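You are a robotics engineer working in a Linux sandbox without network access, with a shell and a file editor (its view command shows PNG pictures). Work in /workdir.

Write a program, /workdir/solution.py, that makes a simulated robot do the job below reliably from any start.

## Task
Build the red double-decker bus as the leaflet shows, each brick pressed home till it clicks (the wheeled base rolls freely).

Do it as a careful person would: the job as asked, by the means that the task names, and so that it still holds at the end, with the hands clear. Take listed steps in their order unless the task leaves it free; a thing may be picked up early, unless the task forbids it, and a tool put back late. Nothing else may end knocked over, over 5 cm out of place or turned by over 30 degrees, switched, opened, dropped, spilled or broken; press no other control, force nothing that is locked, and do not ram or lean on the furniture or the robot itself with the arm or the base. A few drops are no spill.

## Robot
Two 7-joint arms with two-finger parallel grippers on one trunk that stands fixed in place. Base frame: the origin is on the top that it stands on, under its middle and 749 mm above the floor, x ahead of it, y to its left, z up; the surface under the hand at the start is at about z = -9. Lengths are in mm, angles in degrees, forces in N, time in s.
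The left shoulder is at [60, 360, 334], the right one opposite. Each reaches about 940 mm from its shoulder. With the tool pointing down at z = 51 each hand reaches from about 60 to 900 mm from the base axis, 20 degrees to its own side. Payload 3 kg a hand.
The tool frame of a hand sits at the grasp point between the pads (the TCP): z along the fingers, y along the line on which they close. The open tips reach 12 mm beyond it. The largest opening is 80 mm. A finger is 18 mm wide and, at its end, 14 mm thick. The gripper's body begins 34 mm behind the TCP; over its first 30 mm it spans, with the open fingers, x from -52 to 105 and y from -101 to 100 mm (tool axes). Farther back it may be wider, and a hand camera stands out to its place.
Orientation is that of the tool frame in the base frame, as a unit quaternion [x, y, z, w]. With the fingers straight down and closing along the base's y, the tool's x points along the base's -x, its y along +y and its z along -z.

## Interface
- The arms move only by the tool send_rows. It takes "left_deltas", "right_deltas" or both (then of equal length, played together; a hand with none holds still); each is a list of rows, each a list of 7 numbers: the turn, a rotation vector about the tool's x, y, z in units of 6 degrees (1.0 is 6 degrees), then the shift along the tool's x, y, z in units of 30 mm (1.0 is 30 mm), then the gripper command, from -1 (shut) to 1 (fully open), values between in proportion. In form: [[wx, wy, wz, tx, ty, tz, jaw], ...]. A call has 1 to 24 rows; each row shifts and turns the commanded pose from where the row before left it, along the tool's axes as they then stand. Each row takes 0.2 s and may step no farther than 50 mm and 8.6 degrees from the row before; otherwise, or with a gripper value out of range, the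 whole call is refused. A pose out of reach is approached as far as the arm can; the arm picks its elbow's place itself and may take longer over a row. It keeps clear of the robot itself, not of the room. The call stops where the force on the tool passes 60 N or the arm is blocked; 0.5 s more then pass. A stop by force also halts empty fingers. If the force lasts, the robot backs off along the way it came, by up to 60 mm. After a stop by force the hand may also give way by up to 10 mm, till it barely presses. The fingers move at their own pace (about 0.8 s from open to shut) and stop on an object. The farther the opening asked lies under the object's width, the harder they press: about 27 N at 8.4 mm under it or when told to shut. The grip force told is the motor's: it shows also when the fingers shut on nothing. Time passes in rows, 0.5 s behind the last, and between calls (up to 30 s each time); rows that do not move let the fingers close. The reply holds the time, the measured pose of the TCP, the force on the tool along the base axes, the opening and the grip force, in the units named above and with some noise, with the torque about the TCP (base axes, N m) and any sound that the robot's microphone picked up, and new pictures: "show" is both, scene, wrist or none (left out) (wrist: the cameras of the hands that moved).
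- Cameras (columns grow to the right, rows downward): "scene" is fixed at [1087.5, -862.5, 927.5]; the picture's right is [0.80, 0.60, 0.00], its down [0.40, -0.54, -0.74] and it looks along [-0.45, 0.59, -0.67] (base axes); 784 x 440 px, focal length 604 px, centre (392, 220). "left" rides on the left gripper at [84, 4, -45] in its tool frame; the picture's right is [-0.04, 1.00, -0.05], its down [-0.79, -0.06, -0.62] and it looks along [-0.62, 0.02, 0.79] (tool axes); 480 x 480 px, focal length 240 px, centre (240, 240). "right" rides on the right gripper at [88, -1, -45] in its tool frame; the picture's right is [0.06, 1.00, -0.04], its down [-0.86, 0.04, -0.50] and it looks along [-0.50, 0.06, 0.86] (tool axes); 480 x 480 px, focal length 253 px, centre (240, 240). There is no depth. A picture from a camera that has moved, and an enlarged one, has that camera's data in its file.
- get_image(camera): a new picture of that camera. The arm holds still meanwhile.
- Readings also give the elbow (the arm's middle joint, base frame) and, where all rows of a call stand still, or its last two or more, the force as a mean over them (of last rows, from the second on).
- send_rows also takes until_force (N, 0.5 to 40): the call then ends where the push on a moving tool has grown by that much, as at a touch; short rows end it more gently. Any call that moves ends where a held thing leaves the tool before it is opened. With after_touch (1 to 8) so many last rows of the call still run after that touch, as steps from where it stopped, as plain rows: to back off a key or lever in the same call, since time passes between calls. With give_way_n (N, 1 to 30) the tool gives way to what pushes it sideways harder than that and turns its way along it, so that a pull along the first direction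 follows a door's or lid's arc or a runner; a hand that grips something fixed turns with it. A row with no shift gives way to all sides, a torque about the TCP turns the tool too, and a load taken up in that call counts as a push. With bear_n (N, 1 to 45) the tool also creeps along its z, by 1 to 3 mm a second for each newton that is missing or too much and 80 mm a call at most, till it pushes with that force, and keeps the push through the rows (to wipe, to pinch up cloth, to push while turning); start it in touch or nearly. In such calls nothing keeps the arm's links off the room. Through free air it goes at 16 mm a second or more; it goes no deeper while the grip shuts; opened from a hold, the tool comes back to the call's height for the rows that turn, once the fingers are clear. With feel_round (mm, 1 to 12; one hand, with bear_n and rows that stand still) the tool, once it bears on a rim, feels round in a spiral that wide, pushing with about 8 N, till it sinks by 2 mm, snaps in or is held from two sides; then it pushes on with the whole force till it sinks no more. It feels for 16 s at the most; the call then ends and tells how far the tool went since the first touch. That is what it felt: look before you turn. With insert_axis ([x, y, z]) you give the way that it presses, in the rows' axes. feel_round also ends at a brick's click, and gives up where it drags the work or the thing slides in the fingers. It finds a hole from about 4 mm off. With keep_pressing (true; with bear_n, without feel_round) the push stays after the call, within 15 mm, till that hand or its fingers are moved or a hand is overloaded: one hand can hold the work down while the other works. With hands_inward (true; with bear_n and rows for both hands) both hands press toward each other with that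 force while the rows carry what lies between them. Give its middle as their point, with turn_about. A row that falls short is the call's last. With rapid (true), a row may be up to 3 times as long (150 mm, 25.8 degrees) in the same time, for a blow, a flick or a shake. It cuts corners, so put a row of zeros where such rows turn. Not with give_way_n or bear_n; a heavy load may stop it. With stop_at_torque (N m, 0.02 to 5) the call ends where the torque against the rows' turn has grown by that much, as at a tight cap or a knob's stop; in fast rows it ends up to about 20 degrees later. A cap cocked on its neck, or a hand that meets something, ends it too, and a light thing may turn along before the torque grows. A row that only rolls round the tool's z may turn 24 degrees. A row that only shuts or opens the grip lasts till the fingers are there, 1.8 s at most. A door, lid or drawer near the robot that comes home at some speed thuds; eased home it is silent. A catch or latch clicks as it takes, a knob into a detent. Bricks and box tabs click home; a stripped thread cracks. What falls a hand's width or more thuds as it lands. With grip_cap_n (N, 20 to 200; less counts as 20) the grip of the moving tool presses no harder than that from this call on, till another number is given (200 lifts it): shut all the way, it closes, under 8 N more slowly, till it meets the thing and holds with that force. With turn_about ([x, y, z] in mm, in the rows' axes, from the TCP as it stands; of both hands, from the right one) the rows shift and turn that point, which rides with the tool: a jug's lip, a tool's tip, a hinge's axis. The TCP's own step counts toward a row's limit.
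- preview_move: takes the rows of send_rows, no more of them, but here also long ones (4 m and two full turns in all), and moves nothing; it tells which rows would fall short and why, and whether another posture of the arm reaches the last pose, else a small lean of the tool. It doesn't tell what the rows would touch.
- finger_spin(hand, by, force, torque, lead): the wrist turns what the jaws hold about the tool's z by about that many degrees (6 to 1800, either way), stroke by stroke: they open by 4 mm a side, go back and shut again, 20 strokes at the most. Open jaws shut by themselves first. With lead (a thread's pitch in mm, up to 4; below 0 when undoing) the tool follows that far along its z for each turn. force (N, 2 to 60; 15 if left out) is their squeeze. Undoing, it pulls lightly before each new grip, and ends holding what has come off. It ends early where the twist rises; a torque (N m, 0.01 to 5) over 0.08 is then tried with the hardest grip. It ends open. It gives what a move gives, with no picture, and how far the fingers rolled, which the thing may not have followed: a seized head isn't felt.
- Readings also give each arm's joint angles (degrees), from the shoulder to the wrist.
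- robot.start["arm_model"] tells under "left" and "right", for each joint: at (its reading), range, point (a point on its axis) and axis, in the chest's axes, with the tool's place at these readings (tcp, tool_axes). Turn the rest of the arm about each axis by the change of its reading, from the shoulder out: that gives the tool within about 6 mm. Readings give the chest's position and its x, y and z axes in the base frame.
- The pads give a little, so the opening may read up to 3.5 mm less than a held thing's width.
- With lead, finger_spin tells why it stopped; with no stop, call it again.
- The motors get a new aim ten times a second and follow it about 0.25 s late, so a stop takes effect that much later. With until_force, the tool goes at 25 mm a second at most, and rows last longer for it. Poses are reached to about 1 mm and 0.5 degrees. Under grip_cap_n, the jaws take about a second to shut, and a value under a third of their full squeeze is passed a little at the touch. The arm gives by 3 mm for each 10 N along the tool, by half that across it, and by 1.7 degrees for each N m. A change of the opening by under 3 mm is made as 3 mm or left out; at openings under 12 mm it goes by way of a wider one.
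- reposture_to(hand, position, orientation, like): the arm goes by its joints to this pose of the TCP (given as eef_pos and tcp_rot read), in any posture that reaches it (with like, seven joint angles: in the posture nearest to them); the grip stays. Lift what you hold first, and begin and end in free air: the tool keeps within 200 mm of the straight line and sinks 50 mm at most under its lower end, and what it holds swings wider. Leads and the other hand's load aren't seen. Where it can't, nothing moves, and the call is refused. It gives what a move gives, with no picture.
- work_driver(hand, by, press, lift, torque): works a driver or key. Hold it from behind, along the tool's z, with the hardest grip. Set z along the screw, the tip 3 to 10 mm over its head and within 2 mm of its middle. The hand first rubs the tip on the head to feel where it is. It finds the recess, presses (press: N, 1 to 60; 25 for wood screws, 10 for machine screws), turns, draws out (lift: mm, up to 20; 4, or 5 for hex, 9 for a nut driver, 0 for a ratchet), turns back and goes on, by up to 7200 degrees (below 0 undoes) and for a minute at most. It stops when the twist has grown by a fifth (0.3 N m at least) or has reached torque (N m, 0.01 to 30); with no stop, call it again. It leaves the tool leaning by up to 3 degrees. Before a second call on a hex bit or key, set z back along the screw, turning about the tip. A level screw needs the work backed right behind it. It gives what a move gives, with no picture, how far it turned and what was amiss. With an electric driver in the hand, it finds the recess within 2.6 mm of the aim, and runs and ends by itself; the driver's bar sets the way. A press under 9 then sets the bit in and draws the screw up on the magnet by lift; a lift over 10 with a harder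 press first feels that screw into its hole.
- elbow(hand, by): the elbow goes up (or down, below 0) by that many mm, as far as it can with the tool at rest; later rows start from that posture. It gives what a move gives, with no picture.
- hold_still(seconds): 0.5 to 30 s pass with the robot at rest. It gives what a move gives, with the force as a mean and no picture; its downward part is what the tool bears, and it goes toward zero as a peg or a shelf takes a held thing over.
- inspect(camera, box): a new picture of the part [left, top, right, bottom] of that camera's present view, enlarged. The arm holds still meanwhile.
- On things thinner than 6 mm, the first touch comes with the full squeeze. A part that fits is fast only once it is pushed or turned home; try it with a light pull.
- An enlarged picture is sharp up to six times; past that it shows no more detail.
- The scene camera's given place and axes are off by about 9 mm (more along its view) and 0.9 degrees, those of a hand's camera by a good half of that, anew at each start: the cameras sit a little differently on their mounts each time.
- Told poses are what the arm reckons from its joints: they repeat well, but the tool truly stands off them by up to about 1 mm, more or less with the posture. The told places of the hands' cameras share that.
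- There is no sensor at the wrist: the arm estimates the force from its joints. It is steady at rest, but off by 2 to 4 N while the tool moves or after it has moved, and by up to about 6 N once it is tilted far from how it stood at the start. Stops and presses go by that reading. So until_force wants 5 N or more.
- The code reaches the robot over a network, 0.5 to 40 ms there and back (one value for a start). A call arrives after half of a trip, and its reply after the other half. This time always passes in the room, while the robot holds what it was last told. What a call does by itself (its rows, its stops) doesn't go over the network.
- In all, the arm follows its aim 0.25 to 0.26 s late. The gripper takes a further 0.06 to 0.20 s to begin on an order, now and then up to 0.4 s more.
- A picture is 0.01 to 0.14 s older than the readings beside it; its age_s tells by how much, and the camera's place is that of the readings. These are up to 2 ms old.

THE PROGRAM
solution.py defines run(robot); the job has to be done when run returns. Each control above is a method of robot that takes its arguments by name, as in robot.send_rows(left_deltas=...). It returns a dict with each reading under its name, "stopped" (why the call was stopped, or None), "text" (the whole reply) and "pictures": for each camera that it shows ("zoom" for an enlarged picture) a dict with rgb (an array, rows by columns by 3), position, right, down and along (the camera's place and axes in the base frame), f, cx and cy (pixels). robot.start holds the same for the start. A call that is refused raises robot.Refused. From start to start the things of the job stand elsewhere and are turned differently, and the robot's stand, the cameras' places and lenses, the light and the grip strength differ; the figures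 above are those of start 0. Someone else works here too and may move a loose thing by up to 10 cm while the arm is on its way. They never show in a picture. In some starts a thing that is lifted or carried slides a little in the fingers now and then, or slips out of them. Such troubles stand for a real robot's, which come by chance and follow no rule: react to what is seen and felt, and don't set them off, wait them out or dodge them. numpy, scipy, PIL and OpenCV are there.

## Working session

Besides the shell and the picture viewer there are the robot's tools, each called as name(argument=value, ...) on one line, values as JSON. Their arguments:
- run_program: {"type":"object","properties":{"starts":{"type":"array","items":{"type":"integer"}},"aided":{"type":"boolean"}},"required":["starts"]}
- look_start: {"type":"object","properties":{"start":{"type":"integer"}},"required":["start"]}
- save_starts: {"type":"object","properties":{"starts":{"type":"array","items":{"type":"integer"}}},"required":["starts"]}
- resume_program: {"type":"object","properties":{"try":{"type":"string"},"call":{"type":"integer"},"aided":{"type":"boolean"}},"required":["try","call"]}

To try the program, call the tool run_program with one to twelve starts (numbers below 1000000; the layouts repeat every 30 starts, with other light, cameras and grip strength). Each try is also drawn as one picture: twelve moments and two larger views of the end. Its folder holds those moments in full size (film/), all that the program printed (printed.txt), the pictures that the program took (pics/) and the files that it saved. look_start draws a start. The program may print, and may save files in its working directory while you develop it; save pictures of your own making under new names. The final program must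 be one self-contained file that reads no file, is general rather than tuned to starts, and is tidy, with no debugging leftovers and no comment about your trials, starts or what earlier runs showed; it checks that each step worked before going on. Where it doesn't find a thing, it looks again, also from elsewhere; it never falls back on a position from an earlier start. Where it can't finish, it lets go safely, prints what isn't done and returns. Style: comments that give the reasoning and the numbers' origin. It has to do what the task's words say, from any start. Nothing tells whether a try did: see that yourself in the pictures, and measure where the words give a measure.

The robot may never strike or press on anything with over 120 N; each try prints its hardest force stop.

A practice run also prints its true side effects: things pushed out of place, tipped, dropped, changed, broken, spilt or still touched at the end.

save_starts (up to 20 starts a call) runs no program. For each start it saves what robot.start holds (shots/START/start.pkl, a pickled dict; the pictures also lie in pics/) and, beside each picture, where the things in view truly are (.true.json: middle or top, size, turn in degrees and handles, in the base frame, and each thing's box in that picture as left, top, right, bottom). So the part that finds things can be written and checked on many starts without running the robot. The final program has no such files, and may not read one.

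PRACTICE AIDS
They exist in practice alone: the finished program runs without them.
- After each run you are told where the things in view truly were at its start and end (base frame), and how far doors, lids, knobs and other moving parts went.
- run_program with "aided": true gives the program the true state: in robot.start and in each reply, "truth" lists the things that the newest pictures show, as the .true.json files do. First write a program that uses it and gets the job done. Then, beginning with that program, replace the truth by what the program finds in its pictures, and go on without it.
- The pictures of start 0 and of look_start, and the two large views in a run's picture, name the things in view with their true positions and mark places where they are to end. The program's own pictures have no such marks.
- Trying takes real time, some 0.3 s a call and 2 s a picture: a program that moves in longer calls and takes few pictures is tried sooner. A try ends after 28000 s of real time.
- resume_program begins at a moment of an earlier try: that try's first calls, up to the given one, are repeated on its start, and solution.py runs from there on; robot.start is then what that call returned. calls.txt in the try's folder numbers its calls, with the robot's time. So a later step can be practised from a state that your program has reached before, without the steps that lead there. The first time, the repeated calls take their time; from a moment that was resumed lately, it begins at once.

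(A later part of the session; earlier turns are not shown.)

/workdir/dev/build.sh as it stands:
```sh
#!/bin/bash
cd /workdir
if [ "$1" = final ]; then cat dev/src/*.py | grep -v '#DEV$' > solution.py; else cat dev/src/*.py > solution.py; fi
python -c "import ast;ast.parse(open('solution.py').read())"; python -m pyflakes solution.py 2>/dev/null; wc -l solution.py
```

```bash
cd /workdir; dev/build.sh final; awk 'length>120' solution.py | wc -l; grep -n -i "note(\|traceback\|pickle\|open(\|DEV\|start [0-9]\|trial\|earlier run" solution.py; sed -n 1,460p solution.py
```

```text
1938 solution.py
0
"""Builds the double-decker bus of the leaflet from the loose bricks on the mat.

The hand cameras find the parts by fitting their edges, after each camera has been checked on one
of them. What lies awkwardly is moved first. Then, in the leaflet's order, each part is taken,
measured in the fingers together with the bus below it, pressed till it clicks, and looked at from
the side. When something slips or has been moved, everything is found afresh.

Lengths are in mm, angles in degrees and forces in N.
"""
from collections import Counter
from dataclasses import dataclass
from functools import lru_cache, partial
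from itertools import product
from typing import NamedTuple

import cv2
import numpy as np
from scipy.optimize import least_squares
from scipy.spatial.transform import Rotation

# ---------------------------------------------------------------- the parts
# Large toy bricks have twice the measures of the common ones, whose studs lie 8 mm apart and whose
# bricks and plates are 9.6 and 3.2 mm high. The other sizes are measured in enlarged pictures.
PITCH, BRICK, PLATE = 16.0, 19.2, 6.4
PLAY = 0.4   # between neighbouring parts
WIDTH = 2 * PITCH - PLAY
STUD_HEIGHT, STUD_RADIUS, HOLE_RADIUS = 4.15, 4.62, 2.93
WALL, TUBE_RADIUS, BORE_RADIUS = 2.8, 6.6, 4.7   # on a part's underside
DECK, DECK_THICKNESS = 32.0, 10.6                # the base's top above the ground, and its slab
TRACK, WHEEL = 58.0, 30.0                        # the width over the wheels, and their diameter


class Kind(NamedTuple):
    colour: str
    studs: int      # along its length; every part is two studs wide
    height: float   # without the studs

    @property
    def length(self):
        return self.studs * PITCH - PLAY

    def __str__(self):
        noun = {BRICK: "brick", PLATE: "plate", DECK: "base"}[self.height]
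        return f"{self.colour} 2x{self.studs} {noun}"


BASE = Kind("black", 10, DECK)
RED2, BLACK2, YELLOW2 = (Kind(colour, 2, BRICK) for colour in ("red", "black", "yellow"))
RED4, BLUE4 = (Kind(colour, 4, BRICK) for colour in ("red", "blue"))
WHITE3, WHITE4, RED5 = Kind("white", 3, PLATE), Kind("white", 4, PLATE), Kind("red", 5, PLATE)

# Steps 2 to 7 of the leaflet, each a layer read from the rear of the bus to its front.
LEAFLET = (
    (RED4, RED4, YELLOW2),
    (BLACK2, BLUE4, BLUE4),
    (WHITE3, WHITE4, WHITE3),
    (RED4, RED4, BLACK2),
    (BLUE4, RED2, BLUE4),
    (RED5, RED5),
)


class Block(NamedTuple):
    """A part within a shape: x is its middle along the shape, z its underside.

    A shape is a tuple of blocks: a single one for a loose part, more for the bus."""
    kind: Kind
    x: float = 0.0
    z: float = 0.0

    @property
    def top(self):
        return self.z + self.kind.height

    def body(self):
        bottom = self.top - DECK_THICKNESS if self.kind == BASE else self.z + PLAY / 2
        half = self.kind.length / 2
        return (np.array([self.x - half, -WIDTH / 2, bottom]),
                np.array([self.x + half, WIDTH / 2, self.top]))

    def stud_feet(self):
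        along = (np.arange(self.kind.studs) - (self.kind.studs - 1) / 2) * PITCH + self.x
        return np.array([[x, y, self.top] for x in along for y in (-PITCH / 2, PITCH / 2)])


def stacked(layers):
    """The base and the layers on it as one shape, in the order of building."""
    blocks = [Block(BASE)]
    for layer in layers:
        level, rear = blocks[-1].top, -BASE.studs * PITCH / 2
        for kind in layer:
            blocks.append(Block(kind, rear + kind.studs * PITCH / 2, level))
            rear += kind.studs * PITCH
    return tuple(blocks)


BUS = stacked(LEAFLET)


# ---------------------------------------------------------------- geometry
# A pose is a 4x4 matrix. A twist is a shift (mm) followed by a rotation vector (degrees).
UP = np.array([0.0, 0.0, 1.0])


def turn(*vector):
    return Rotation.from_rotvec(vector, degrees=True).as_matrix()


def turn_vector(matrix):
    return Rotation.from_matrix(matrix).as_rotvec(degrees=True)


def frame(position=(0, 0, 0), axes=np.eye(3)):
    pose = np.eye(4)
    pose[:3, :3], pose[:3, 3] = axes, position
    return pose


def inverse(pose):
    return frame(-pose[:3, :3].T @ pose[:3, 3], pose[:3, :3].T)


def place(pose, points):
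    return np.asarray(points, float) @ pose[:3, :3].T + pose[:3, 3]


def raised(pose, height):
    return frame(height * UP) @ pose


def twisted(pose, twist):
    """The pose after a twist given in its own axes."""
    return pose @ frame(twist[:3], turn(*twist[3:]))


def twist_between(first, second):
    step = inverse(first) @ second
    return np.r_[step[:3, 3], turn_vector(step[:3, :3])]


def unit(vectors):
    return vectors / (np.linalg.norm(vectors, axis=-1, keepdims=True) + 1e-12)


def heading(vector):
    return np.degrees(np.arctan2(vector[1], vector[0]))


def wrap(angle, period=360.0):
    return (angle + period / 2) % period - period / 2


def tilt_of(pose):
    return np.degrees(np.arccos(np.clip(pose[2, 2], -1, 1)))


class Box(NamedTuple):
    pose: np.ndarray
    low: np.ndarray
    high: np.ndarray

    def corners(self):
        return place(self.pose, list(product(*zip(self.low, self.high))))

    def grown(self, margin):
        return Box(self.pose, np.subtract(self.low, margin), np.add(self.high, margin))

    def grid(self, step):
        """Points all through the box, its faces included, at most step apart."""
        lines = [np.linspace(a, b, int(np.ceil((b - a) / step)) + 1) for a, b in zip(self.low, self.high)]
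        return place(self.pose, np.stack(np.meshgrid(*lines), axis=-1).reshape(-1, 3))

    def hides(self, points, eye):
        """For each point: does its line of sight to the eye pass through this box?"""
        back = inverse(self.pose)
        start = place(back, points)
        way = place(back, eye) - start + 1e-9
        first, second = (self.low - start) / way, (self.high - start) / way
        enter = np.minimum(first, second).max(axis=1)
        leave = np.maximum(first, second).min(axis=1)
        return (enter < leave) & (leave > 0) & (enter < 1)


def inset(box, points):
    """How far the points lie inside the box's outline as seen from above; negative outside."""
    local = place(inverse(box.pose), points)[..., :2]
    return np.minimum(local - box.low[:2], box.high[:2] - local).min(axis=-1)


def clearance(poses, boxes, obstacles):
    """For each pose: at least how far the boxes that ride on it stay from the obstacles.

    This is the widest gap along any face's normal; it is negative where they overlap."""
    least = np.full(len(poses), np.inf)
    for box, other in product(boxes, obstacles):
        half, other_half = (np.subtract(each.high, each.low) / 2 for each in (box, other))
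        relative = inverse(other.pose @ frame(other.low + other_half)) @ poses @ (box.pose @ frame(box.low + half))
        axes, middle = relative[:, :3, :3], relative[:, None, :3, 3]
        gaps = np.hstack([abs(middle[:, 0]) - other_half - abs(axes) @ half,
                          abs(middle @ axes)[:, 0] - half - other_half @ abs(axes)])
        least = np.minimum(least, gaps.max(axis=1))
    return least


# ---------------------------------------------------------------- fitting shapes to pictures
# Two twists tell how uncertain a pose is: spread is how far around it the search reaches, and
# doubt is how far the final fit may stray from it before that counts against the fit.
BODY_EDGE, STUD_RIM, HOLE_RIM = range(3)
RANDOM = np.random.default_rng(0)


class Edges(NamedTuple):
    """Points along the edges of a shape, in its own frame."""
    points: np.ndarray
    along: np.ndarray     # the edge's direction
    outward: np.ndarray   # the way in which the edge moves when the thing looks fatter
    sort: np.ndarray      # BODY_EDGE, STUD_RIM or HOLE_RIM
    block: np.ndarray     # index of the block that it belongs to

    def only(self, chosen):
        return Edges(*(column[chosen] for column in self))


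@lru_cache(maxsize=None)
def edges_of(shape):
    """Samples about every millimetre of the bodies' edges and of the rims of the hollow studs."""
    rows = []
    angles = (np.arange(24) + 0.5) * 2 * np.pi / 24
    spokes = np.c_[np.cos(angles), np.sin(angles), np.zeros(24)]
    for index, block in enumerate(shape):
        low, high = block.body()
        for axis, signs in product(range(3), product((-1, 1), repeat=2)):
            outward = np.insert(np.array(signs, float), axis, 0)
            for value in np.arange(low[axis] + 1, high[axis] - 0.7):
                point = np.where(outward > 0, high, low)
                point[axis] = value
                rows.append((point, np.eye(3)[axis], outward, BODY_EDGE, index))
        for foot, spoke in product(block.stud_feet(), spokes):
            for sort, radius in ((STUD_RIM, STUD_RADIUS), (HOLE_RIM, HOLE_RADIUS)):
                rows.append((foot + STUD_HEIGHT * UP + radius * spoke,
                             (-spoke[1], spoke[0], 0), spoke, sort, index))
    if shape[0].kind != BASE:
        # A loose part may show its underside: the inner edges of its walls, and a row of tubes.
        for point, along, outward, _, _ in [row for row in rows if row[2][2] < 0]:
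            if abs(point @ along) < high @ along - WALL:
                rows.append((point - WALL * (outward + UP), along, -outward - UP, BODY_EDGE, 0))
        for foot, spoke in product(shape[0].stud_feet()[:-2:2], spokes):
            for sort, radius in ((STUD_RIM, TUBE_RADIUS), (HOLE_RIM, BORE_RADIUS)):
                rows.append(([foot[0] + PITCH / 2, 0, low[2]] + radius * spoke,
                             (-spoke[1], spoke[0], 0), spoke, sort, 0))
    return Edges(*map(np.array, zip(*rows)))


class View:
    """A picture with its camera's pose (x right, y down, z along) and the boxes in its way."""

    def __init__(self, rgb, camera, f, centre, blockers=()):
        self.rgb, self.camera, self.f = rgb, camera, f
        self.centre = np.asarray(centre, float)
        self.blockers = list(blockers)
        self.size = np.array(rgb.shape[1::-1])
        self._fields = {}

    @property
    def eye(self):
        return self.camera[:3, 3]

    def project(self, points):
        """Array indices (column, row); pixel middles lie at half-integer picture coordinates."""
        local = (points - self.eye) @ self.camera[:3, :3]
        return local[..., :2] / np.maximum(local[..., 2:], 1.0) * self.f + self.centre - 0.5

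    def shows(self, pixels, margin=0.0):
        return np.all((pixels >= margin) & (pixels <= self.size - 1 - margin), axis=-1)

    def scale_at(self, point):
        """Pixels for each millimetre."""
        return self.f / max(30.0, (point - self.eye) @ self.camera[:3, 2])

    def cropped(self, points, margin):
        """The part of the picture within margin mm of the points, or None if that lies outside."""
        pixels = self.project(points)
        reach = margin * self.scale_at(points.mean(axis=0))
        low = np.clip(pixels.min(axis=0) - reach, 0, self.size).astype(int)
        high = np.clip(pixels.max(axis=0) + reach, 0, self.size).astype(int)
        if min(high - low) < 16:
            return None
        return View(self.rgb[low[1]:high[1], low[0]:high[0]], self.camera, self.f,
                    self.centre - low, self.blockers)

    def field(self, blur):
        blur = max(0.8, round(blur, 1))
        if blur not in self._fields:
            self._fields[blur] = edge_field(self.rgb, blur)
        return self._fields[blur]


def edge_field(rgb, blur):
    """Cosine and sine of twice the direction of the colour gradient, fading where it is faint.

    Doubling the angle makes an edge count alike whichever side is brighter, and lets
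    the mat's random weave average to nothing. The logarithm gives black parts the same
    contrast as bright ones."""
    image = cv2.GaussianBlur(np.log(rgb.astype(np.float32) + 25), (0, 0), blur)
    across, down = (cv2.Scharr(image, -1, dx, 1 - dx, scale=blur / 32) for dx in (1, 0))
    xx, yy, xy = (cv2.transform(a * b, np.ones((1, 3), np.float32))
                  for a, b in ((across, across), (down, down), (across, down)))
    power = xx + yy
    norm = 0.7 * power + 0.5 * cv2.GaussianBlur(power, (0, 0), 1.5 * blur) + 0.015 ** 2
    return np.dstack([(xx - yy) / norm, 2 * xy / norm])


def sample(image, pixels):
    """The image at a two-dimensional array of (column, row) places."""
    pixels = pixels.astype(np.float32)
    return cv2.remap(image, pixels[..., 0], pixels[..., 1], cv2.INTER_LINEAR)


def visible_edges(view, shape, pose):
    edges = edges_of(shape)
    edges = edges.only(view.shows(view.project(place(pose, edges.points)), 3))
    own = [Box(pose, *block.body()).grown(-0.05) for block in shape]
    for box in own + view.blockers:
        edges = edges.only(~box.hides(place(pose, edges.points), view.eye))
    # A stud hides a point if the line of sight comes within its radius while at its height.
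    feet = np.vstack([block.stud_feet() for block in shape[-6:]])
    start = edges.points[:, None] - feet
    way = unit(place(inverse(pose), view.eye) - edges.points)[:, None] + 1e-9
    levels = np.stack([-start[..., 2], STUD_HEIGHT - 0.05 - start[..., 2]]) / way[..., 2]
    enter, leave = np.maximum(levels.min(axis=0), 0), levels.max(axis=0)
    nearest = -(start[..., :2] * way[..., :2]).sum(axis=-1) / (way[..., :2] ** 2).sum(axis=-1)
    passing = start[..., :2] + np.clip(nearest, enter, leave)[..., None] * way[..., :2]
    hidden = (enter < leave) & (np.linalg.norm(passing, axis=-1) < STUD_RADIUS + 0.2)
    return edges.only(~hidden.any(axis=1))


def drawn(view, edges, pose):
    """Where the edges fall in the picture, and their normals there."""
    pixels = view.project(place(pose, edges.points))
    tangent = unit(view.project(place(pose, edges.points + 0.01 * edges.along)) - pixels)
    return pixels, tangent[:, ::-1] * [1, -1]


def doubled(normals):
    return np.stack([normals[..., 0] ** 2 - normals[..., 1] ** 2,
                     2 * normals[..., 0] * normals[..., 1]], axis=-1)


def crown_of(shape):
    """The middle of a shape's top. Turning about it disturbs its picture least."""
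    return frame([0, 0, max(block.top for block in shape)])


def agreement(view, shape, pose):
    """The visible edges, and for each how well the picture shows it (about 0: not, 1: clearly)."""
    edges = visible_edges(view, shape, pose)
    if not len(edges.points):
        return edges, np.zeros(0)
    pixels, normals = drawn(view, edges, pose)
    field = view.field(0.2 * view.scale_at((pose @ crown_of(shape))[:3, 3]))
    return edges, (sample(field, pixels[None])[0] * doubled(normals)).sum(axis=1)


def search(views, shape, pose, spread, crowd=500):
    """The pose within about spread (a twist) whose edges best match the views, by annealing."""
    crown = crown_of(shape)
    origin = pose @ crown
    spread = np.asarray(spread, float)
    best = np.zeros((1, 6))
    coarse = np.clip(spread[:3].max() / 3, 0.4, 1.3)
    finest = np.minimum(spread, [0.15] * 3 + [0.4] * 3)
    for stage, share in enumerate(np.linspace(0, 1, 9)):
        if stage % 3 == 0:
            now = twisted(origin, best[0]) @ inverse(crown)
            seen = [visible_edges(view, shape, now) for view in views]
            seen = [edges.only(RANDOM.permutation(len(edges.points))[:220]) for edges in seen]
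        step = spread ** (1 - share) * finest ** share
        count = crowd * (3 if stage == 0 else 1)
        twists = np.vstack([best, best[RANDOM.integers(len(best), size=count)]
                            + RANDOM.normal(size=(count, 6)) * step])
        axes = origin[:3, :3] @ Rotation.from_rotvec(twists[:, 3:], degrees=True).as_matrix()
        marks = np.zeros(len(twists))
        for view, edges in zip(views, seen):
            if not len(edges.points):
                continue
            to_camera = (view.camera[:3, :3].T @ axes).astype(np.float32)
            shift = place(inverse(view.camera) @ origin, twists[:, :3]).astype(np.float32)
            local = to_camera @ (edges.points - crown[:3, 3]).T.astype(np.float32) + shift[..., None]
            along = to_camera @ edges.along.T.astype(np.float32)
            u, v = local[:, 0] / local[:, 2], local[:, 1] / local[:, 2]
            du, dv = along[:, 0] - u * along[:, 2], along[:, 1] - v * along[:, 2]
            blur = coarse * (0.2 / coarse) ** (stage // 3 / 2) * view.scale_at(origin[:3, 3])
            found = sample(view.field(blur), np.dstack([u, v]) * view.f + view.centre - 0.5)
            marks += ((found[..., 0] * (dv * dv - du * du) - found[..., 1] * 2 * du * dv)
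                      / (du * du + dv * dv + 1e-9)).sum(axis=1)
        best = twists[np.argsort(-marks)[:max(4, 40 - 6 * stage)]]
    return twisted(origin, best[0]) @ inverse(crown)


def edge_offsets(image, pixels, normals, reach):
    """For each point: how far along its normal (pixels) the picture's edge lies, and its weight."""
    steps = np.arange(-np.ceil(reach) - 1, np.ceil(reach) + 1.1, 0.5)
    line = pixels[:, None] + normals[:, None] * steps[:, None]
    aside = (normals[:, ::-1] * [1, -1])[:, None]
    profile = sum(sample(image, line + k * aside) for k in (-1.2, 0, 1.2)) / 3
    slope = np.linalg.norm(profile[:, 2:] - profile[:, :-2], axis=-1)
    before, middle, after = slope[:, :-2], slope[:, 1:-1], slope[:, 2:]
    steps = steps[2:-2]
    merit = np.sqrt(middle) * (middle > before) * (middle >= after) * np.exp(-(steps / reach) ** 2)
    peak = merit.argmax(axis=1)
    rows = np.arange(len(peak))
    before, middle, after = before[rows, peak], middle[rows, peak], after[rows, peak]
    fraction = np.clip((after - before) / (2 * middle - before - after + 1e-6), -1, 1) / 4
    # Slopes of a few grey levels for each pixel are grain.
    return steps[peak] + fraction, (merit[rows, peak] > 0) * middle ** 2 / (middle ** 2 + 5.0 ** 2)


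def refine(views, shape, pose, expected, doubt):
    """Least-squares fit of the edges, drawn towards the expected pose within doubt (a twist).

    Glare and blur make things look fatter or thinner; that is fitted along with the pose
    for each sort of edge, so that it isn't taken for a change of distance. Returns the
    pose and the covariance of its twist about the crown."""
    crown = crown_of(shape)
    prior = np.r_[1 / np.asarray(doubt, float) ** 2, [1 / 0.04 ** 2] * 3]
    fatter = np.zeros(3)
    images = [cv2.GaussianBlur(view.rgb.astype(np.float32), (0, 0),
                               np.clip(0.15 * view.scale_at(pose[:3, 3]), 0.6, 1.2)) for view in views]
    for stage, reach in enumerate((0.9, 0.7, 0.6, 0.5, 0.4, 0.4, 0.4)):
        if stage % 4 == 0:
            seen = [visible_edges(view, shape, pose) for view in views]
        normal = np.diag(prior)
        pull = prior * np.r_[twist_between(pose @ crown, expected @ crown), -fatter]
        for view, image, edges in zip(views, images, seen):
            if not len(edges.points):
                continue
            scale = view.scale_at(place(pose, edges.points.mean(axis=0)))
            pixels, normals = drawn(view, edges, pose)
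            offsets, weights = edge_offsets(image, pixels, normals, max(1.5, reach * scale))
            arm = edges.points - crown[:3, 3]
            moves = [*np.eye(3), *(np.cross(np.radians(axis), arm) for axis in np.eye(3)),
                     *(edges.outward * (edges.sort == sort)[:, None] for sort in range(3))]
            effect = np.stack([((view.project(place(pose, edges.points + 0.01 * move)) - pixels)
                                * normals).sum(axis=1) / 0.01 for move in moves], axis=1)
            miss = offsets - effect[:, 6:] @ fatter
            tolerance = max(0.4, 0.25 * reach * scale)
            # Neighbouring points err together, so each counts as if good to 2 pixels only.
            weights = weights / (1 + (miss / tolerance) ** 2) / 2.0 ** 2
            normal += effect.T @ (effect * weights[:, None])
            pull += effect.T @ (miss * weights)
        covariance = np.linalg.inv(normal)
        change = covariance @ pull
        pose = twisted(pose @ crown, change[:6]) @ inverse(crown)
        fatter += change[6:]
    return pose, covariance[:6, :6]


# ---------------------------------------------------------------- finding things
# Nominal sizes, measured in the pictures. The real ones differ by some percent, so a size factor is fitted.
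MAT_WEAVE = np.array([316.0, 676.0])
```

run_program(starts=[6000,6003,6005,6006,6007,6008,6011,6013,6014,6015,6016,6017])

```text
start 6000: the program ran to its end; ended at 853 s after 583 calls; force stops 0; side effects: none; picture: runs/039_start6000/film.png
truly, at the start (base frame, mm): black wheeled base middle [528.0, -22.0, 18.0], turned 165.0 degrees; red two-by-four brick middle [531.0, 188.0, 11.0], turned -144.0 degrees; red two-by-four brick middle [368.0, -188.0, 11.0], turned -65.0 degrees; yellow two-by-two brick middle [370.0, -83.0, 11.0], turned 42.0 degrees; black two-by-two brick middle [381.0, -384.0, 11.0], turned -126.0 degrees; light blue two-by-four brick middle [410.0, 177.0, 11.0], turned -37.0 degrees; light blue two-by-four brick middle [690.0, 216.0, 11.0], turned 97.0 degrees; white two-by-three building plate middle [478.0, -379.0, 5.0], turned -92.0 degrees; white two-by-four building plate middle [557.0, -161.0, 5.0], turned -92.0 degrees; white two-by-three building plate middle [649.0, -325.0, 5.0], turned -51.0 degrees; red two-by-four brick middle [365.0, -316.0, 11.0], turned 21.0 degrees; red two-by-four brick middle [437.0, 111.0, 11.0], turned -15.0 degrees; black two-by-two brick middle [478.0, -144.0, 11.0], turned 42.0 degrees; light blue two-by-four brick middle [609.0, -213.0, 11.0], turned 43.0 degrees; red two-by-two brick middle [531.0, -302.0, 11.0], turned 132.0 degrees; light blue two-by-four brick middle [611.0, -401.0, 11.0], turned -131.0 degrees
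truly, at the end (base frame, mm): black wheeled base middle [574.0, -42.0, 18.0], turned 175.0 degrees; red two-by-four brick middle [622.0, -46.0, 88.0], turned -5.0 degrees; red two-by-four brick middle [622.0, -46.0, 43.0], turned -5.0 degrees; yellow two-by-two brick middle [510.0, -37.0, 43.0], turned 85.0 degrees; black two-by-two brick middle [510.0, -37.0, 88.0], turned -5.0 degrees; light blue two-by-four brick middle [526.0, -38.0, 62.0], turned 175.0 degrees; light blue two-by-four brick middle [622.0, -46.0, 107.0], turned 175.0 degrees; white two-by-three building plate middle [518.0, -37.0, 75.0], turned -5.0 degrees; white two-by-four building plate middle [574.0, -42.0, 75.0], turned 175.0 degrees; white two-by-three building plate middle [630.0, -47.0, 75.0], turned 175.0 degrees; red two-by-four brick middle [558.0, -41.0, 88.0], turned 175.0 degrees; red two-by-four brick middle [558.0, -41.0, 43.0], turned 175.0 degrees; black two-by-two brick middle [638.0, -47.0, 62.0], turned -5.0 degrees; light blue two-by-four brick middle [590.0, -43.0, 62.0], turned -5.0 degrees; red two-by-two brick middle [574.0, -42.0, 107.0], turned 85.0 degrees; light blue two-by-four brick middle [526.0, -38.0, 107.0], turned -5.0 degrees
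The bus is built.

start 6003: the program ran to its end; ended at 848 s after 569 calls; force stops 0; side effects: none; picture: runs/039_start6003/film.png
truly, at the start (base frame, mm): black wheeled base middle [385.0, 32.0, 21.0], turned 108.0 degrees; red two-by-four brick middle [445.0, 187.0, 14.0], turned -11.0 degrees; red two-by-four brick middle [602.0, 256.0, 14.0], turned -12.0 degrees; yellow two-by-two brick middle [521.0, -221.0, 14.0], turned 67.0 degrees; black two-by-two brick middle [344.0, -137.0, 14.0], turned -5.0 degrees; light blue two-by-four brick middle [497.0, -298.0, 14.0], turned 47.0 degrees; light blue two-by-four brick middle [542.0, -408.0, 14.0], turned -23.0 degrees; white two-by-three building plate middle [287.0, -268.0, 8.0], turned 89.0 degrees; white two-by-four building plate middle [374.0, -283.0, 8.0], turned -47.0 degrees; white two-by-three building plate middle [590.0, -246.0, 8.0], turned -150.0 degrees; red two-by-four brick middle [448.0, -191.0, 14.0], turned -103.0 degrees; red two-by-four brick middle [504.0, -1.0, 14.0], turned 5.0 degrees; black two-by-two brick middle [632.0, -155.0, 14.0], turned 29.0 degrees; light blue two-by-four brick middle [374.0, -398.0, 14.0], turned 19.0 degrees; red two-by-two brick middle [322.0, -185.0, 14.0], turned 3.0 degrees; light blue two-by-four brick middle [690.0, 231.0, 14.0], turned 2.0 degrees
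truly, at the end (base frame, mm): black wheeled base middle [452.0, 48.0, 21.0], turned 167.0 degrees; red two-by-four brick middle [499.0, 37.0, 46.0], turned -13.0 degrees; red two-by-four brick middle [436.0, 52.0, 91.0], turned 167.0 degrees; yellow two-by-two brick middle [390.0, 63.0, 46.0], turned 167.0 degrees; black two-by-two brick middle [390.0, 63.0, 91.0], turned 77.0 degrees; light blue two-by-four brick middle [405.0, 59.0, 66.0], turned 167.0 degrees; light blue two-by-four brick middle [499.0, 37.0, 110.0], turned -13.0 degrees; white two-by-three building plate middle [506.0, 35.0, 78.0], turned -13.0 degrees; white two-by-four building plate middle [452.0, 48.0, 78.0], turned -13.0 degrees; white two-by-three building plate middle [397.0, 61.0, 78.0], turned -13.0 degrees; red two-by-four brick middle [499.0, 37.0, 91.0], turned 167.0 degrees; red two-by-four brick middle [436.0, 52.0, 46.0], turned -13.0 degrees; black two-by-two brick middle [514.0, 33.0, 66.0], turned -103.0 degrees; light blue two-by-four brick middle [405.0, 59.0, 110.0], turned 167.0 degrees; red two-by-two brick middle [452.0, 48.0, 110.0], turned 77.0 degrees; light blue two-by-four brick middle [468.0, 44.0, 66.0], turned -13.0 degrees
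The bus is built.

start 6005: the program ran to its end; ended at 832 s after 552 calls; force stops 0; side effects: none; picture: runs/039_start6005/film.png
truly, at the start (base frame, mm): black wheeled base middle [422.0, 154.0, 24.0], turned 112.0 degrees; red two-by-four brick middle [442.0, -158.0, 18.0], turned 32.0 degrees; red two-by-four brick middle [559.0, 378.0, 18.0], turned 63.0 degrees; yellow two-by-two brick middle [515.0, -45.0, 18.0], turned 134.0 degrees; black two-by-two brick middle [496.0, -286.0, 18.0], turned 68.0 degrees; light blue two-by-four brick middle [646.0, -172.0, 18.0], turned -83.0 degrees; light blue two-by-four brick middle [573.0, -232.0, 18.0], turned -112.0 degrees; white two-by-three building plate middle [505.0, -129.0, 11.0], turned 112.0 degrees; white two-by-four building plate middle [665.0, -52.0, 11.0], turned -90.0 degrees; white two-by-three building plate middle [736.0, -166.0, 11.0], turned -113.0 degrees; red two-by-four brick middle [395.0, 305.0, 18.0], turned 143.0 degrees; red two-by-four brick middle [491.0, 362.0, 18.0], turned 106.0 degrees; black two-by-two brick middle [568.0, 91.0, 18.0], turned -33.0 degrees; light blue two-by-four brick middle [571.0, -148.0, 18.0], turned 91.0 degrees; red two-by-two brick middle [395.0, 7.0, 18.0], turned -66.0 degrees; light blue two-by-four brick middle [549.0, 446.0, 14.0], turned -161.0 degrees
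truly, at the end (base frame, mm): black wheeled base middle [440.0, 152.0, 24.0], turned -169.0 degrees; red two-by-four brick middle [425.0, 149.0, 95.0], turned 11.0 degrees; red two-by-four brick middle [488.0, 161.0, 95.0], turned -169.0 degrees; yellow two-by-two brick middle [378.0, 140.0, 50.0], turned -79.0 degrees; black two-by-two brick middle [378.0, 140.0, 95.0], turned -169.0 degrees; light blue two-by-four brick middle [488.0, 161.0, 114.0], turned -169.0 degrees; light blue two-by-four brick middle [393.0, 143.0, 114.0], turned 11.0 degrees; white two-by-three building plate middle [495.0, 162.0, 82.0], turned 11.0 degrees; white two-by-four building plate middle [440.0, 152.0, 82.0], turned -169.0 degrees; white two-by-three building plate middle [385.0, 142.0, 82.0], turned 11.0 degrees; red two-by-four brick middle [488.0, 161.0, 50.0], turned -169.0 degrees; red two-by-four brick middle [425.0, 149.0, 50.0], turned 11.0 degrees; black two-by-two brick middle [503.0, 164.0, 69.0], turned -169.0 degrees; light blue two-by-four brick middle [393.0, 143.0, 69.0], turned -169.0 degrees; red two-by-two brick middle [440.0, 152.0, 114.0], turned 101.0 degrees; light blue two-by-four brick middle [456.0, 155.0, 69.0], turned 11.0 degrees
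The bus is built.

start 6006: the program ran to its end; ended at 874 s after 581 calls; force stops 0; side effects: none; picture: runs/039_start6006/film.png
truly, at the start (base frame, mm): black wheeled base middle [469.0, 210.0, 24.0], turned 82.0 degrees; red two-by-four brick middle [617.0, -175.0, 18.0], turned 23.0 degrees; red two-by-four brick middle [597.0, 154.0, 18.0], turned -11.0 degrees; yellow two-by-two brick middle [543.0, 38.0, 18.0], turned -9.0 degrees; black two-by-two brick middle [419.0, -244.0, 18.0], turned -160.0 degrees; light blue two-by-four brick middle [642.0, 272.0, 18.0], turned -68.0 degrees; light blue two-by-four brick middle [427.0, -89.0, 18.0], turned 149.0 degrees; white two-by-three building plate middle [680.0, -300.0, 12.0], turned -48.0 degrees; white two-by-four building plate middle [519.0, -246.0, 12.0], turned 72.0 degrees; white two-by-three building plate middle [513.0, -102.0, 12.0], turned -134.0 degrees; red two-by-four brick middle [693.0, 20.0, 18.0], turned -153.0 degrees; red two-by-four brick middle [687.0, 192.0, 18.0], turned -10.0 degrees; black two-by-two brick middle [519.0, -17.0, 18.0], turned -20.0 degrees; light blue two-by-four brick middle [546.0, -168.0, 18.0], turned 94.0 degrees; red two-by-two brick middle [470.0, -156.0, 18.0], turned -24.0 degrees; light blue two-by-four brick middle [364.0, -298.0, 18.0], turned -148.0 degrees
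truly, at the end (base frame, mm): black wheeled base middle [473.0, 141.0, 24.0], turned 85.0 degrees; red two-by-four brick middle [474.0, 157.0, 95.0], turned 85.0 degrees; red two-by-four brick middle [468.0, 94.0, 50.0], turned -95.0 degrees; yellow two-by-two brick middle [479.0, 205.0, 50.0], turned 175.0 degrees; black two-by-two brick middle [479.0, 205.0, 95.0], turned -95.0 degrees; light blue two-by-four brick middle [471.0, 126.0, 69.0], turned -95.0 degrees; light blue two-by-four brick middle [477.0, 189.0, 69.0], turned 85.0 degrees; white two-by-three building plate middle [478.0, 197.0, 82.0], turned -95.0 degrees; white two-by-four building plate middle [473.0, 141.0, 82.0], turned 85.0 degrees; white two-by-three building plate middle [468.0, 86.0, 82.0], turned -95.0 degrees; red two-by-four brick middle [468.0, 94.0, 95.0], turned -95.0 degrees; red two-by-four brick middle [474.0, 157.0, 50.0], turned -95.0 degrees; black two-by-two brick middle [467.0, 78.0, 69.0], turned -5.0 degrees; light blue two-by-four brick middle [468.0, 94.0, 114.0], turned 85.0 degrees; red two-by-two brick middle [473.0, 141.0, 114.0], turned -5.0 degrees; light blue two-by-four brick middle [477.0, 189.0, 114.0], turned -95.0 degrees
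The bus is built.

start 6007: the program ran to its end; ended at 760 s after 500 calls; force stops 0; side effects: none; picture: runs/039_start6007/film.png
truly, at the start (base frame, mm): black wheeled base middle [469.0, -17.0, 24.0], turned 169.0 degrees; red two-by-four brick middle [679.0, -192.0, 18.0], turned 34.0 degrees; red two-by-four brick middle [571.0, -100.0, 18.0], turned -114.0 degrees; yellow two-by-two brick middle [685.0, 39.0, 18.0], turned 35.0 degrees; black two-by-two brick middle [372.0, -273.0, 18.0], turned 75.0 degrees; light blue two-by-four brick middle [670.0, 312.0, 18.0], turned -54.0 degrees; light blue two-by-four brick middle [492.0, -311.0, 18.0], turned -62.0 degrees; white two-by-three building plate middle [632.0, -118.0, 12.0], turned -24.0 degrees; white two-by-four building plate middle [398.0, -118.0, 12.0], turned 125.0 degrees; white two-by-three building plate middle [652.0, -276.0, 12.0], turned 64.0 degrees; red two-by-four brick middle [702.0, -101.0, 18.0], turned 96.0 degrees; red two-by-four brick middle [715.0, 207.0, 18.0], turned 143.0 degrees; black two-by-two brick middle [593.0, -18.0, 18.0], turned 5.0 degrees; light blue two-by-four brick middle [511.0, 206.0, 18.0], turned -153.0 degrees; red two-by-two brick middle [492.0, -144.0, 18.0], turned -70.0 degrees; light blue two-by-four brick middle [573.0, -198.0, 18.0], turned -30.0 degrees
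truly, at the end (base frame, mm): black wheeled base middle [466.0, 78.0, 24.0], turned 85.0 degrees; red two-by-four brick middle [461.0, 30.0, 95.0], turned 85.0 degrees; red two-by-four brick middle [461.0, 30.0, 50.0], turned -95.0 degrees; yellow two-by-two brick middle [471.0, 142.0, 50.0], turned -5.0 degrees; black two-by-two brick middle [471.0, 142.0, 95.0], turned 85.0 degrees; light blue two-by-four brick middle [464.0, 62.0, 69.0], turned -95.0 degrees; light blue two-by-four brick middle [469.0, 126.0, 114.0], turned -95.0 degrees; white two-by-three building plate middle [461.0, 22.0, 82.0], turned -95.0 degrees; white two-by-four building plate middle [465.0, 78.0, 82.0], turned 85.0 degrees; white two-by-three building plate middle [470.0, 134.0, 82.0], turned 85.0 degrees; red two-by-four brick middle [467.0, 94.0, 95.0], turned 85.0 degrees; red two-by-four brick middle [467.0, 94.0, 50.0], turned 85.0 degrees; black two-by-two brick middle [460.0, 14.0, 69.0], turned -5.0 degrees; light blue two-by-four brick middle [461.0, 30.0, 114.0], turned -95.0 degrees; red two-by-two brick middle [465.0, 78.0, 114.0], turned -95.0 degrees; light blue two-by-four brick middle [470.0, 126.0, 69.0], turned -95.0 degrees
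The bus is built.

start 6008: the program ran to its end; ended at 804 s after 519 calls; force stops 1, the hardest at 60 N; side effects: none; picture: runs/039_start6008/film.png
truly, at the start (base frame, mm): black wheeled base middle [472.0, 137.0, 21.0], turned 94.0 degrees; red two-by-four brick middle [587.0, 268.0, 15.0], turned -169.0 degrees; red two-by-four brick middle [428.0, -155.0, 15.0], turned 89.0 degrees; yellow two-by-two brick middle [565.0, -314.0, 15.0], turned -73.0 degrees; black two-by-two brick middle [366.0, -72.0, 15.0], turned -75.0 degrees; light blue two-by-four brick middle [684.0, 259.0, 15.0], turned 23.0 degrees; white two-by-three building plate middle [600.0, -388.0, 8.0], turned 129.0 degrees; white two-by-four building plate middle [512.0, -377.0, 8.0], turned -122.0 degrees; white two-by-three building plate middle [536.0, -115.0, 8.0], turned -60.0 degrees; red two-by-four brick middle [550.0, 55.0, 15.0], turned 160.0 degrees; red two-by-four brick middle [659.0, -100.0, 15.0], turned 97.0 degrees; black two-by-two brick middle [615.0, -172.0, 15.0], turned 179.0 degrees; light blue two-by-four brick middle [432.0, -344.0, 15.0], turned 152.0 degrees; red two-by-two brick middle [576.0, -45.0, 15.0], turned -21.0 degrees; light blue two-by-four brick middle [495.0, -235.0, 15.0], turned 79.0 degrees; red two-by-five building plate middle [648.0, 49.0, 8.0], turned -173.0 degrees
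truly, at the end (base frame, mm): black wheeled base middle [469.0, 128.0, 21.0], turned 94.0 degrees; red two-by-four brick middle [472.0, 80.0, 47.0], turned 94.0 degrees; red two-by-four brick middle [468.0, 144.0, 92.0], turned 94.0 degrees; yellow two-by-two brick middle [464.0, 192.0, 47.0], turned 4.0 degrees; black two-by-two brick middle [473.0, 65.0, 66.0], turned -86.0 degrees; light blue two-by-four brick middle [470.0, 112.0, 66.0], turned -86.0 degrees; light blue two-by-four brick middle [472.0, 80.0, 111.0], turned -86.0 degrees; white two-by-three building plate middle [465.0, 184.0, 79.0], turned 94.0 degrees; white two-by-four building plate middle [469.0, 128.0, 79.0], turned -86.0 degrees; white two-by-three building plate middle [473.0, 72.0, 79.0], turned -86.0 degrees; red two-by-four brick middle [468.0, 144.0, 47.0], turned -86.0 degrees; red two-by-four brick middle [472.0, 80.0, 92.0], turned 94.0 degrees; black two-by-two brick middle [464.0, 192.0, 92.0], turned -176.0 degrees; light blue two-by-four brick middle [465.0, 176.0, 111.0], turned -86.0 degrees; red two-by-two brick middle [469.0, 128.0, 111.0], turned 4.0 degrees; light blue two-by-four brick middle [465.0, 176.0, 66.0], turned 94.0 degrees
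The bus is built.

start 6011: the program ran to its end; ended at 971 s after 651 calls; force stops 0; side effects: none; picture: runs/039_start6011/film.png
truly, at the start (base frame, mm): black wheeled base middle [412.0, 208.0, 23.0], turned 82.0 degrees; red two-by-four brick middle [627.0, 18.0, 16.0], turned -34.0 degrees; red two-by-four brick middle [676.0, -86.0, 16.0], turned 155.0 degrees; yellow two-by-two brick middle [488.0, -298.0, 16.0], turned 55.0 degrees; black two-by-two brick middle [581.0, -210.0, 16.0], turned -26.0 degrees; light blue two-by-four brick middle [492.0, 78.0, 16.0], turned 93.0 degrees; light blue two-by-four brick middle [600.0, -278.0, 16.0], turned 156.0 degrees; white two-by-three building plate middle [406.0, -196.0, 10.0], turned -55.0 degrees; white two-by-four building plate middle [682.0, -254.0, 10.0], turned -133.0 degrees; white two-by-three building plate middle [649.0, -161.0, 10.0], turned -98.0 degrees; red two-by-four brick middle [622.0, 107.0, 16.0], turned -166.0 degrees; red two-by-four brick middle [489.0, 302.0, 16.0], turned -81.0 degrees; black two-by-two brick middle [524.0, 14.0, 16.0], turned -127.0 degrees; light blue two-by-four brick middle [400.0, -86.0, 16.0], turned 80.0 degrees; red two-by-two brick middle [684.0, 175.0, 16.0], turned 145.0 degrees; light blue two-by-four brick middle [574.0, -78.0, 16.0], turned 170.0 degrees
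truly, at the end (base frame, mm): black wheeled base middle [412.0, 202.0, 23.0], turned 81.0 degrees; red two-by-four brick middle [404.0, 155.0, 93.0], turned -99.0 degrees; red two-by-four brick middle [415.0, 218.0, 93.0], turned 81.0 degrees; yellow two-by-two brick middle [422.0, 265.0, 48.0], turned 81.0 degrees; black two-by-two brick middle [422.0, 265.0, 93.0], turned -9.0 degrees; light blue two-by-four brick middle [420.0, 249.0, 67.0], turned 81.0 degrees; light blue two-by-four brick middle [420.0, 249.0, 112.0], turned -99.0 degrees; white two-by-three building plate middle [421.0, 257.0, 80.0], turned -99.0 degrees; white two-by-four building plate middle [412.0, 202.0, 80.0], turned -99.0 degrees; white two-by-three building plate middle [403.0, 147.0, 80.0], turned -99.0 degrees; red two-by-four brick middle [415.0, 218.0, 48.0], turned 81.0 degrees; red two-by-four brick middle [405.0, 155.0, 48.0], turned -99.0 degrees; black two-by-two brick middle [402.0, 139.0, 67.0], turned 171.0 degrees; light blue two-by-four brick middle [404.0, 155.0, 112.0], turned 81.0 degrees; red two-by-two brick middle [412.0, 202.0, 112.0], turned 81.0 degrees; light blue two-by-four brick middle [410.0, 186.0, 67.0], turned -99.0 degrees
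Setback: the red 2x5 plate slipped out of the fingers
The bus is built.

start 6013: the program ran to its end; ended at 913 s after 577 calls; force stops 0; side effects: none; picture: runs/039_start6013/film.png
truly, at the start (base frame, mm): black wheeled base middle [439.0, 157.0, 21.0], turned 108.0 degrees; red two-by-four brick middle [414.0, -118.0, 15.0], turned -47.0 degrees; red two-by-four brick middle [357.0, -343.0, 15.0], turned 69.0 degrees; yellow two-by-two brick middle [515.0, -174.0, 15.0], turned -66.0 degrees; black two-by-two brick middle [612.0, -60.0, 15.0], turned 6.0 degrees; light blue two-by-four brick middle [551.0, 138.0, 15.0], turned -129.0 degrees; light blue two-by-four brick middle [495.0, -290.0, 15.0], turned -44.0 degrees; white two-by-three building plate middle [575.0, -368.0, 8.0], turned 162.0 degrees; white two-by-four building plate middle [374.0, -194.0, 8.0], turned -138.0 degrees; white two-by-three building plate middle [618.0, -166.0, 8.0], turned 131.0 degrees; red two-by-four brick middle [376.0, 39.0, 15.0], turned -75.0 degrees; red two-by-four brick middle [602.0, 35.0, 15.0], turned -87.0 degrees; black two-by-two brick middle [374.0, -34.0, 15.0], turned 75.0 degrees; light blue two-by-four brick middle [399.0, -307.0, 15.0], turned 155.0 degrees; red two-by-two brick middle [600.0, -320.0, 15.0], turned 63.0 degrees; light blue two-by-four brick middle [509.0, 44.0, 15.0], turned -155.0 degrees
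truly, at the end (base frame, mm): black wheeled base middle [413.0, 183.0, 21.0], turned 82.0 degrees; red two-by-four brick middle [406.0, 135.0, 91.0], turned -98.0 degrees; red two-by-four brick middle [415.0, 199.0, 91.0], turned 82.0 degrees; yellow two-by-two brick middle [421.0, 246.0, 47.0], turned -8.0 degrees; black two-by-two brick middle [421.0, 246.0, 92.0], turned -8.0 degrees; light blue two-by-four brick middle [419.0, 230.0, 66.0], turned 82.0 degrees; light blue two-by-four brick middle [406.0, 135.0, 111.0], turned -98.0 degrees; white two-by-three building plate middle [420.0, 238.0, 79.0], turned -98.0 degrees; white two-by-four building plate middle [412.0, 183.0, 79.0], turned -98.0 degrees; white two-by-three building plate middle [405.0, 127.0, 79.0], turned 82.0 degrees; red two-by-four brick middle [406.0, 135.0, 47.0], turned -98.0 degrees; red two-by-four brick middle [415.0, 199.0, 47.0], turned -98.0 degrees; black two-by-two brick middle [404.0, 119.0, 66.0], turned 82.0 degrees; light blue two-by-four brick middle [419.0, 230.0, 111.0], turned -98.0 degrees; red two-by-two brick middle [412.0, 183.0, 111.0], turned 82.0 degrees; light blue two-by-four brick middle [410.0, 167.0, 66.0], turned -98.0 degrees
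The bus is built.

start 6014: the program ran to its end; ended at 861 s after 554 calls; force stops 0; side effects: none; picture: runs/039_start6014/film.png
truly, at the start (base frame, mm): black wheeled base middle [330.0, 51.0, 25.0], turned -101.0 degrees; red two-by-four brick middle [520.0, -247.0, 19.0], turned -81.0 degrees; red two-by-four brick middle [413.0, -271.0, 19.0], turned -54.0 degrees; yellow two-by-two brick middle [448.0, -92.0, 19.0], turned -94.0 degrees; black two-by-two brick middle [458.0, -326.0, 19.0], turned 6.0 degrees; light blue two-by-four brick middle [493.0, 230.0, 19.0], turned 44.0 degrees; white two-by-four building plate middle [614.0, -341.0, 12.0], turned 115.0 degrees; white two-by-three building plate middle [537.0, -337.0, 12.0], turned -117.0 degrees; red two-by-four brick middle [367.0, 283.0, 19.0], turned -101.0 degrees; red two-by-four brick middle [631.0, 18.0, 19.0], turned 131.0 degrees; black two-by-two brick middle [579.0, -54.0, 19.0], turned -20.0 degrees; light blue two-by-four brick middle [466.0, -177.0, 19.0], turned 64.0 degrees; light blue two-by-four brick middle [473.0, 74.0, 19.0], turned -8.0 degrees; red two-by-five building plate middle [603.0, 260.0, 12.0], turned 165.0 degrees; red two-by-five building plate middle [480.0, 331.0, 12.0], turned 27.0 degrees; toy wheel middle [366.0, 110.0, 21.0], turned to -0.0 degrees (shut 0.0, open 360.0)
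truly, at the end (base frame, mm): black wheeled base middle [366.0, 88.0, 25.0], turned -90.0 degrees; red two-by-four brick middle [367.0, 40.0, 96.0], turned -90.0 degrees; red two-by-four brick middle [366.0, 104.0, 96.0], turned -90.0 degrees; yellow two-by-two brick middle [366.0, 152.0, 51.0], turned -90.0 degrees; black two-by-two brick middle [366.0, 152.0, 96.0], turned 90.0 degrees; light blue two-by-four brick middle [366.0, 72.0, 70.0], turned 90.0 degrees; light blue two-by-four brick middle [366.0, 136.0, 115.0], turned -90.0 degrees; white two-by-three building plate middle [367.0, 32.0, 83.0], turned 90.0 degrees; white two-by-four building plate middle [366.0, 88.0, 83.0], turned 90.0 degrees; white two-by-three building plate middle [366.0, 144.0, 83.0], turned -90.0 degrees; red two-by-four brick middle [367.0, 40.0, 51.0], turned -90.0 degrees; red two-by-four brick middle [366.0, 104.0, 51.0], turned 90.0 degrees; black two-by-two brick middle [367.0, 24.0, 70.0], turned 0.0 degrees; light blue two-by-four brick middle [366.0, 136.0, 70.0], turned 90.0 degrees; red two-by-two brick middle [366.0, 88.0, 115.0], turned 90.0 degrees; light blue two-by-four brick middle [366.0, 40.0, 115.0], turned 90.0 degrees
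truly, parts that move: toy wheel turns from 0 (shut) to 360 (open) degrees: -0 at the start, -0 to -0 on the way, -0 at the end
Setback: the blue 2x4 brick slipped out of the fingers
The bus is built.

start 6015: the program ran to its end; ended at 1418 s after 944 calls; force stops 0; side effects: none; picture: runs/039_start6015/film.png
truly, at the start (base frame, mm): black wheeled base middle [421.0, 28.0, 20.0], turned -153.0 degrees; red two-by-four brick middle [718.0, -152.0, 14.0], turned -136.0 degrees; red two-by-four brick middle [466.0, -367.0, 14.0], turned 18.0 degrees; yellow two-by-two brick middle [564.0, -236.0, 14.0], turned 92.0 degrees; black two-by-two brick middle [521.0, -24.0, 14.0], turned 179.0 degrees; light blue two-by-four brick middle [629.0, 195.0, 14.0], turned -26.0 degrees; light blue two-by-four brick middle [560.0, -329.0, 14.0], turned -20.0 degrees; white two-by-three building plate middle [582.0, -171.0, 7.0], turned -172.0 degrees; white two-by-four building plate middle [645.0, -284.0, 7.0], turned -82.0 degrees; white two-by-three building plate middle [653.0, -72.0, 7.0], turned -50.0 degrees; red two-by-four brick middle [549.0, 327.0, 14.0], turned -78.0 degrees; red two-by-four brick middle [441.0, -287.0, 14.0], turned -83.0 degrees; black two-by-two brick middle [450.0, 278.0, 14.0], turned -12.0 degrees; light blue two-by-four brick middle [466.0, -119.0, 14.0], turned -155.0 degrees; red two-by-two brick middle [505.0, -153.0, 14.0], turned 102.0 degrees; light blue two-by-four brick middle [372.0, 203.0, 14.0], turned 16.0 degrees
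truly, at the end (base frame, mm): black wheeled base middle [400.0, 69.0, 20.0], turned -76.0 degrees; red two-by-four brick middle [396.0, 84.0, 46.0], turned -76.0 degrees; red two-by-four brick middle [396.0, 84.0, 91.0], turned 104.0 degrees; yellow two-by-two brick middle [385.0, 131.0, 46.0], turned 104.0 degrees; black two-by-two brick middle [416.0, 6.0, 65.0], turned -76.0 degrees; light blue two-by-four brick middle [411.0, 22.0, 110.0], turned -76.0 degrees; light blue two-by-four brick middle [388.0, 115.0, 110.0], turned 104.0 degrees; white two-by-three building plate middle [387.0, 123.0, 78.0], turned -76.0 degrees; white two-by-four building plate middle [400.0, 69.0, 78.0], turned -76.0 degrees; white two-by-three building plate middle [414.0, 14.0, 78.0], turned -76.0 degrees; red two-by-four brick middle [412.0, 22.0, 46.0], turned -76.0 degrees; red two-by-four brick middle [412.0, 22.0, 91.0], turned -76.0 degrees; black two-by-two brick middle [385.0, 131.0, 90.0], turned 14.0 degrees; light blue two-by-four brick middle [389.0, 115.0, 65.0], turned -76.0 degrees; red two-by-two brick middle [400.0, 68.0, 110.0], turned 104.0 degrees; light blue two-by-four brick middle [404.0, 53.0, 65.0], turned -76.0 degrees
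Setback: the black 2x10 base slipped out of the fingers
Setback: the black 2x10 base slipped out of the fingers
Setback: the red 2x4 brick slipped out of the fingers
Setback: the yellow 2x2 brick isn't where it was
Setback: the white 2x4 plate slipped out of the fingers
Setback: the white 2x3 plate sticks to the bus where it doesn't belong
Setback: the white 2x3 plate isn't where it was
Setback: the red 2x4 brick slipped out of the fingers
The bus is built.

start 6016: the program ran to its end; ended at 815 s after 519 calls; force stops 0; side effects: none; picture: runs/039_start6016/film.png
truly, at the start (base frame, mm): black wheeled base middle [486.0, 42.0, 20.0], turned -113.0 degrees; red two-by-four brick middle [613.0, 36.0, 13.0], turned -112.0 degrees; red two-by-four brick middle [469.0, -192.0, 13.0], turned 139.0 degrees; yellow two-by-two brick middle [453.0, -326.0, 13.0], turned -14.0 degrees; black two-by-two brick middle [370.0, -260.0, 13.0], turned 52.0 degrees; light blue two-by-four brick middle [602.0, -211.0, 13.0], turned -55.0 degrees; light blue two-by-four brick middle [716.0, 144.0, 13.0], turned 32.0 degrees; white two-by-three building plate middle [656.0, -268.0, 7.0], turned 104.0 degrees; white two-by-four building plate middle [551.0, -307.0, 7.0], turned 39.0 degrees; white two-by-three building plate middle [396.0, -196.0, 7.0], turned -151.0 degrees; red two-by-four brick middle [326.0, -321.0, 13.0], turned -146.0 degrees; red two-by-four brick middle [392.0, -126.0, 13.0], turned 50.0 degrees; black two-by-two brick middle [645.0, -28.0, 13.0], turned -60.0 degrees; light blue two-by-four brick middle [723.0, 79.0, 13.0], turned -134.0 degrees; red two-by-two brick middle [488.0, 247.0, 13.0], turned -152.0 degrees;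 light blue two-by-four brick middle [769.0, 265.0, 13.0], turned -20.0 degrees
truly, at the end (base frame, mm): black wheeled base middle [482.0, 36.0, 20.0], turned -114.0 degrees; red two-by-four brick middle [488.0, 51.0, 45.0], turned -114.0 degrees; red two-by-four brick middle [462.0, -8.0, 90.0], turned 66.0 degrees; yellow two-by-two brick middle [508.0, 95.0, 45.0], turned -24.0 degrees; black two-by-two brick middle [508.0, 95.0, 90.0], turned 66.0 degrees; light blue two-by-four brick middle [462.0, -8.0, 109.0], turned -114.0 degrees; light blue two-by-four brick middle [475.0, 22.0, 65.0], turned 66.0 degrees; white two-by-three building plate middle [505.0, 87.0, 77.0], turned 66.0 degrees; white two-by-four building plate middle [482.0, 36.0, 77.0], turned 66.0 degrees; white two-by-three building plate middle [459.0, -15.0, 77.0], turned -114.0 degrees; red two-by-four brick middle [488.0, 51.0, 90.0], turned 66.0 degrees; red two-by-four brick middle [462.0, -8.0, 45.0], turned 66.0 degrees; black two-by-two brick middle [456.0, -22.0, 65.0], turned -24.0 degrees; light blue two-by-four brick middle [501.0, 80.0, 65.0], turned 66.0 degrees; red two-by-two brick middle [482.0, 36.0, 109.0], turned 156.0 degrees; light blue two-by-four brick middle [501.0, 80.0, 109.0], turned 66.0 degrees
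Setback: the blue 2x4 brick isn't where it was
The bus is built.

start 6017: the program ran to its end; ended at 856 s after 581 calls; force stops 0; side effects: none; picture: runs/039_start6017/film.png
truly, at the start (base frame, mm): black wheeled base middle [442.0, -170.0, 23.0], turned -57.0 degrees; red two-by-four brick middle [628.0, -555.0, 17.0], turned 125.0 degrees; red two-by-four brick middle [644.0, -321.0, 17.0], turned -179.0 degrees; yellow two-by-two brick middle [564.0, -250.0, 17.0], turned 168.0 degrees; black two-by-two brick middle [456.0, -466.0, 17.0], turned -22.0 degrees; light blue two-by-four brick middle [630.0, -9.0, 17.0], turned 106.0 degrees; light blue two-by-four brick middle [498.0, -570.0, 17.0], turned 156.0 degrees; white two-by-three building plate middle [745.0, -342.0, 11.0], turned 22.0 degrees; white two-by-four building plate middle [732.0, -424.0, 11.0], turned 117.0 degrees; white two-by-three building plate middle [700.0, -201.0, 11.0], turned -17.0 degrees; red two-by-four brick middle [420.0, -22.0, 17.0], turned 117.0 degrees; red two-by-four brick middle [403.0, 44.0, 17.0], turned 26.0 degrees; black two-by-two brick middle [512.0, -298.0, 17.0], turned 47.0 degrees; light blue two-by-four brick middle [626.0, -394.0, 17.0], turned 175.0 degrees; red two-by-two brick middle [750.0, -521.0, 17.0], turned 167.0 degrees; light blue two-by-four brick middle [568.0, -82.0, 17.0], turned 1.0 degrees
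truly, at the end (base frame, mm): black wheeled base middle [448.0, -179.0, 23.0], turned -91.0 degrees; red two-by-four brick middle [448.0, -163.0, 94.0], turned -91.0 degrees; red two-by-four brick middle [448.0, -227.0, 94.0], turned -91.0 degrees; yellow two-by-two brick middle [449.0, -115.0, 49.0], turned 89.0 degrees; black two-by-two brick middle [449.0, -115.0, 94.0], turned -1.0 degrees; light blue two-by-four brick middle [449.0, -131.0, 68.0], turned 89.0 degrees; light blue two-by-four brick middle [449.0, -131.0, 113.0], turned -91.0 degrees; white two-by-three building plate middle [449.0, -123.0, 81.0], turned 89.0 degrees; white two-by-four building plate middle [448.0, -179.0, 81.0], turned 89.0 degrees; white two-by-three building plate middle [447.0, -235.0, 81.0], turned 89.0 degrees; red two-by-four brick middle [448.0, -227.0, 49.0], turned 89.0 degrees; red two-by-four brick middle [448.0, -163.0, 49.0], turned 89.0 degrees; black two-by-two brick middle [447.0, -243.0, 68.0], turned -1.0 degrees; light blue two-by-four brick middle [447.0, -227.0, 113.0], turned -91.0 degrees; red two-by-two brick middle [448.0, -179.0, 113.0], turned -91.0 degrees; light blue two-by-four brick middle [448.0, -195.0, 68.0], turned -91.0 degrees
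Setback: the white 2x4 plate isn't where it was
The bus is built.
```

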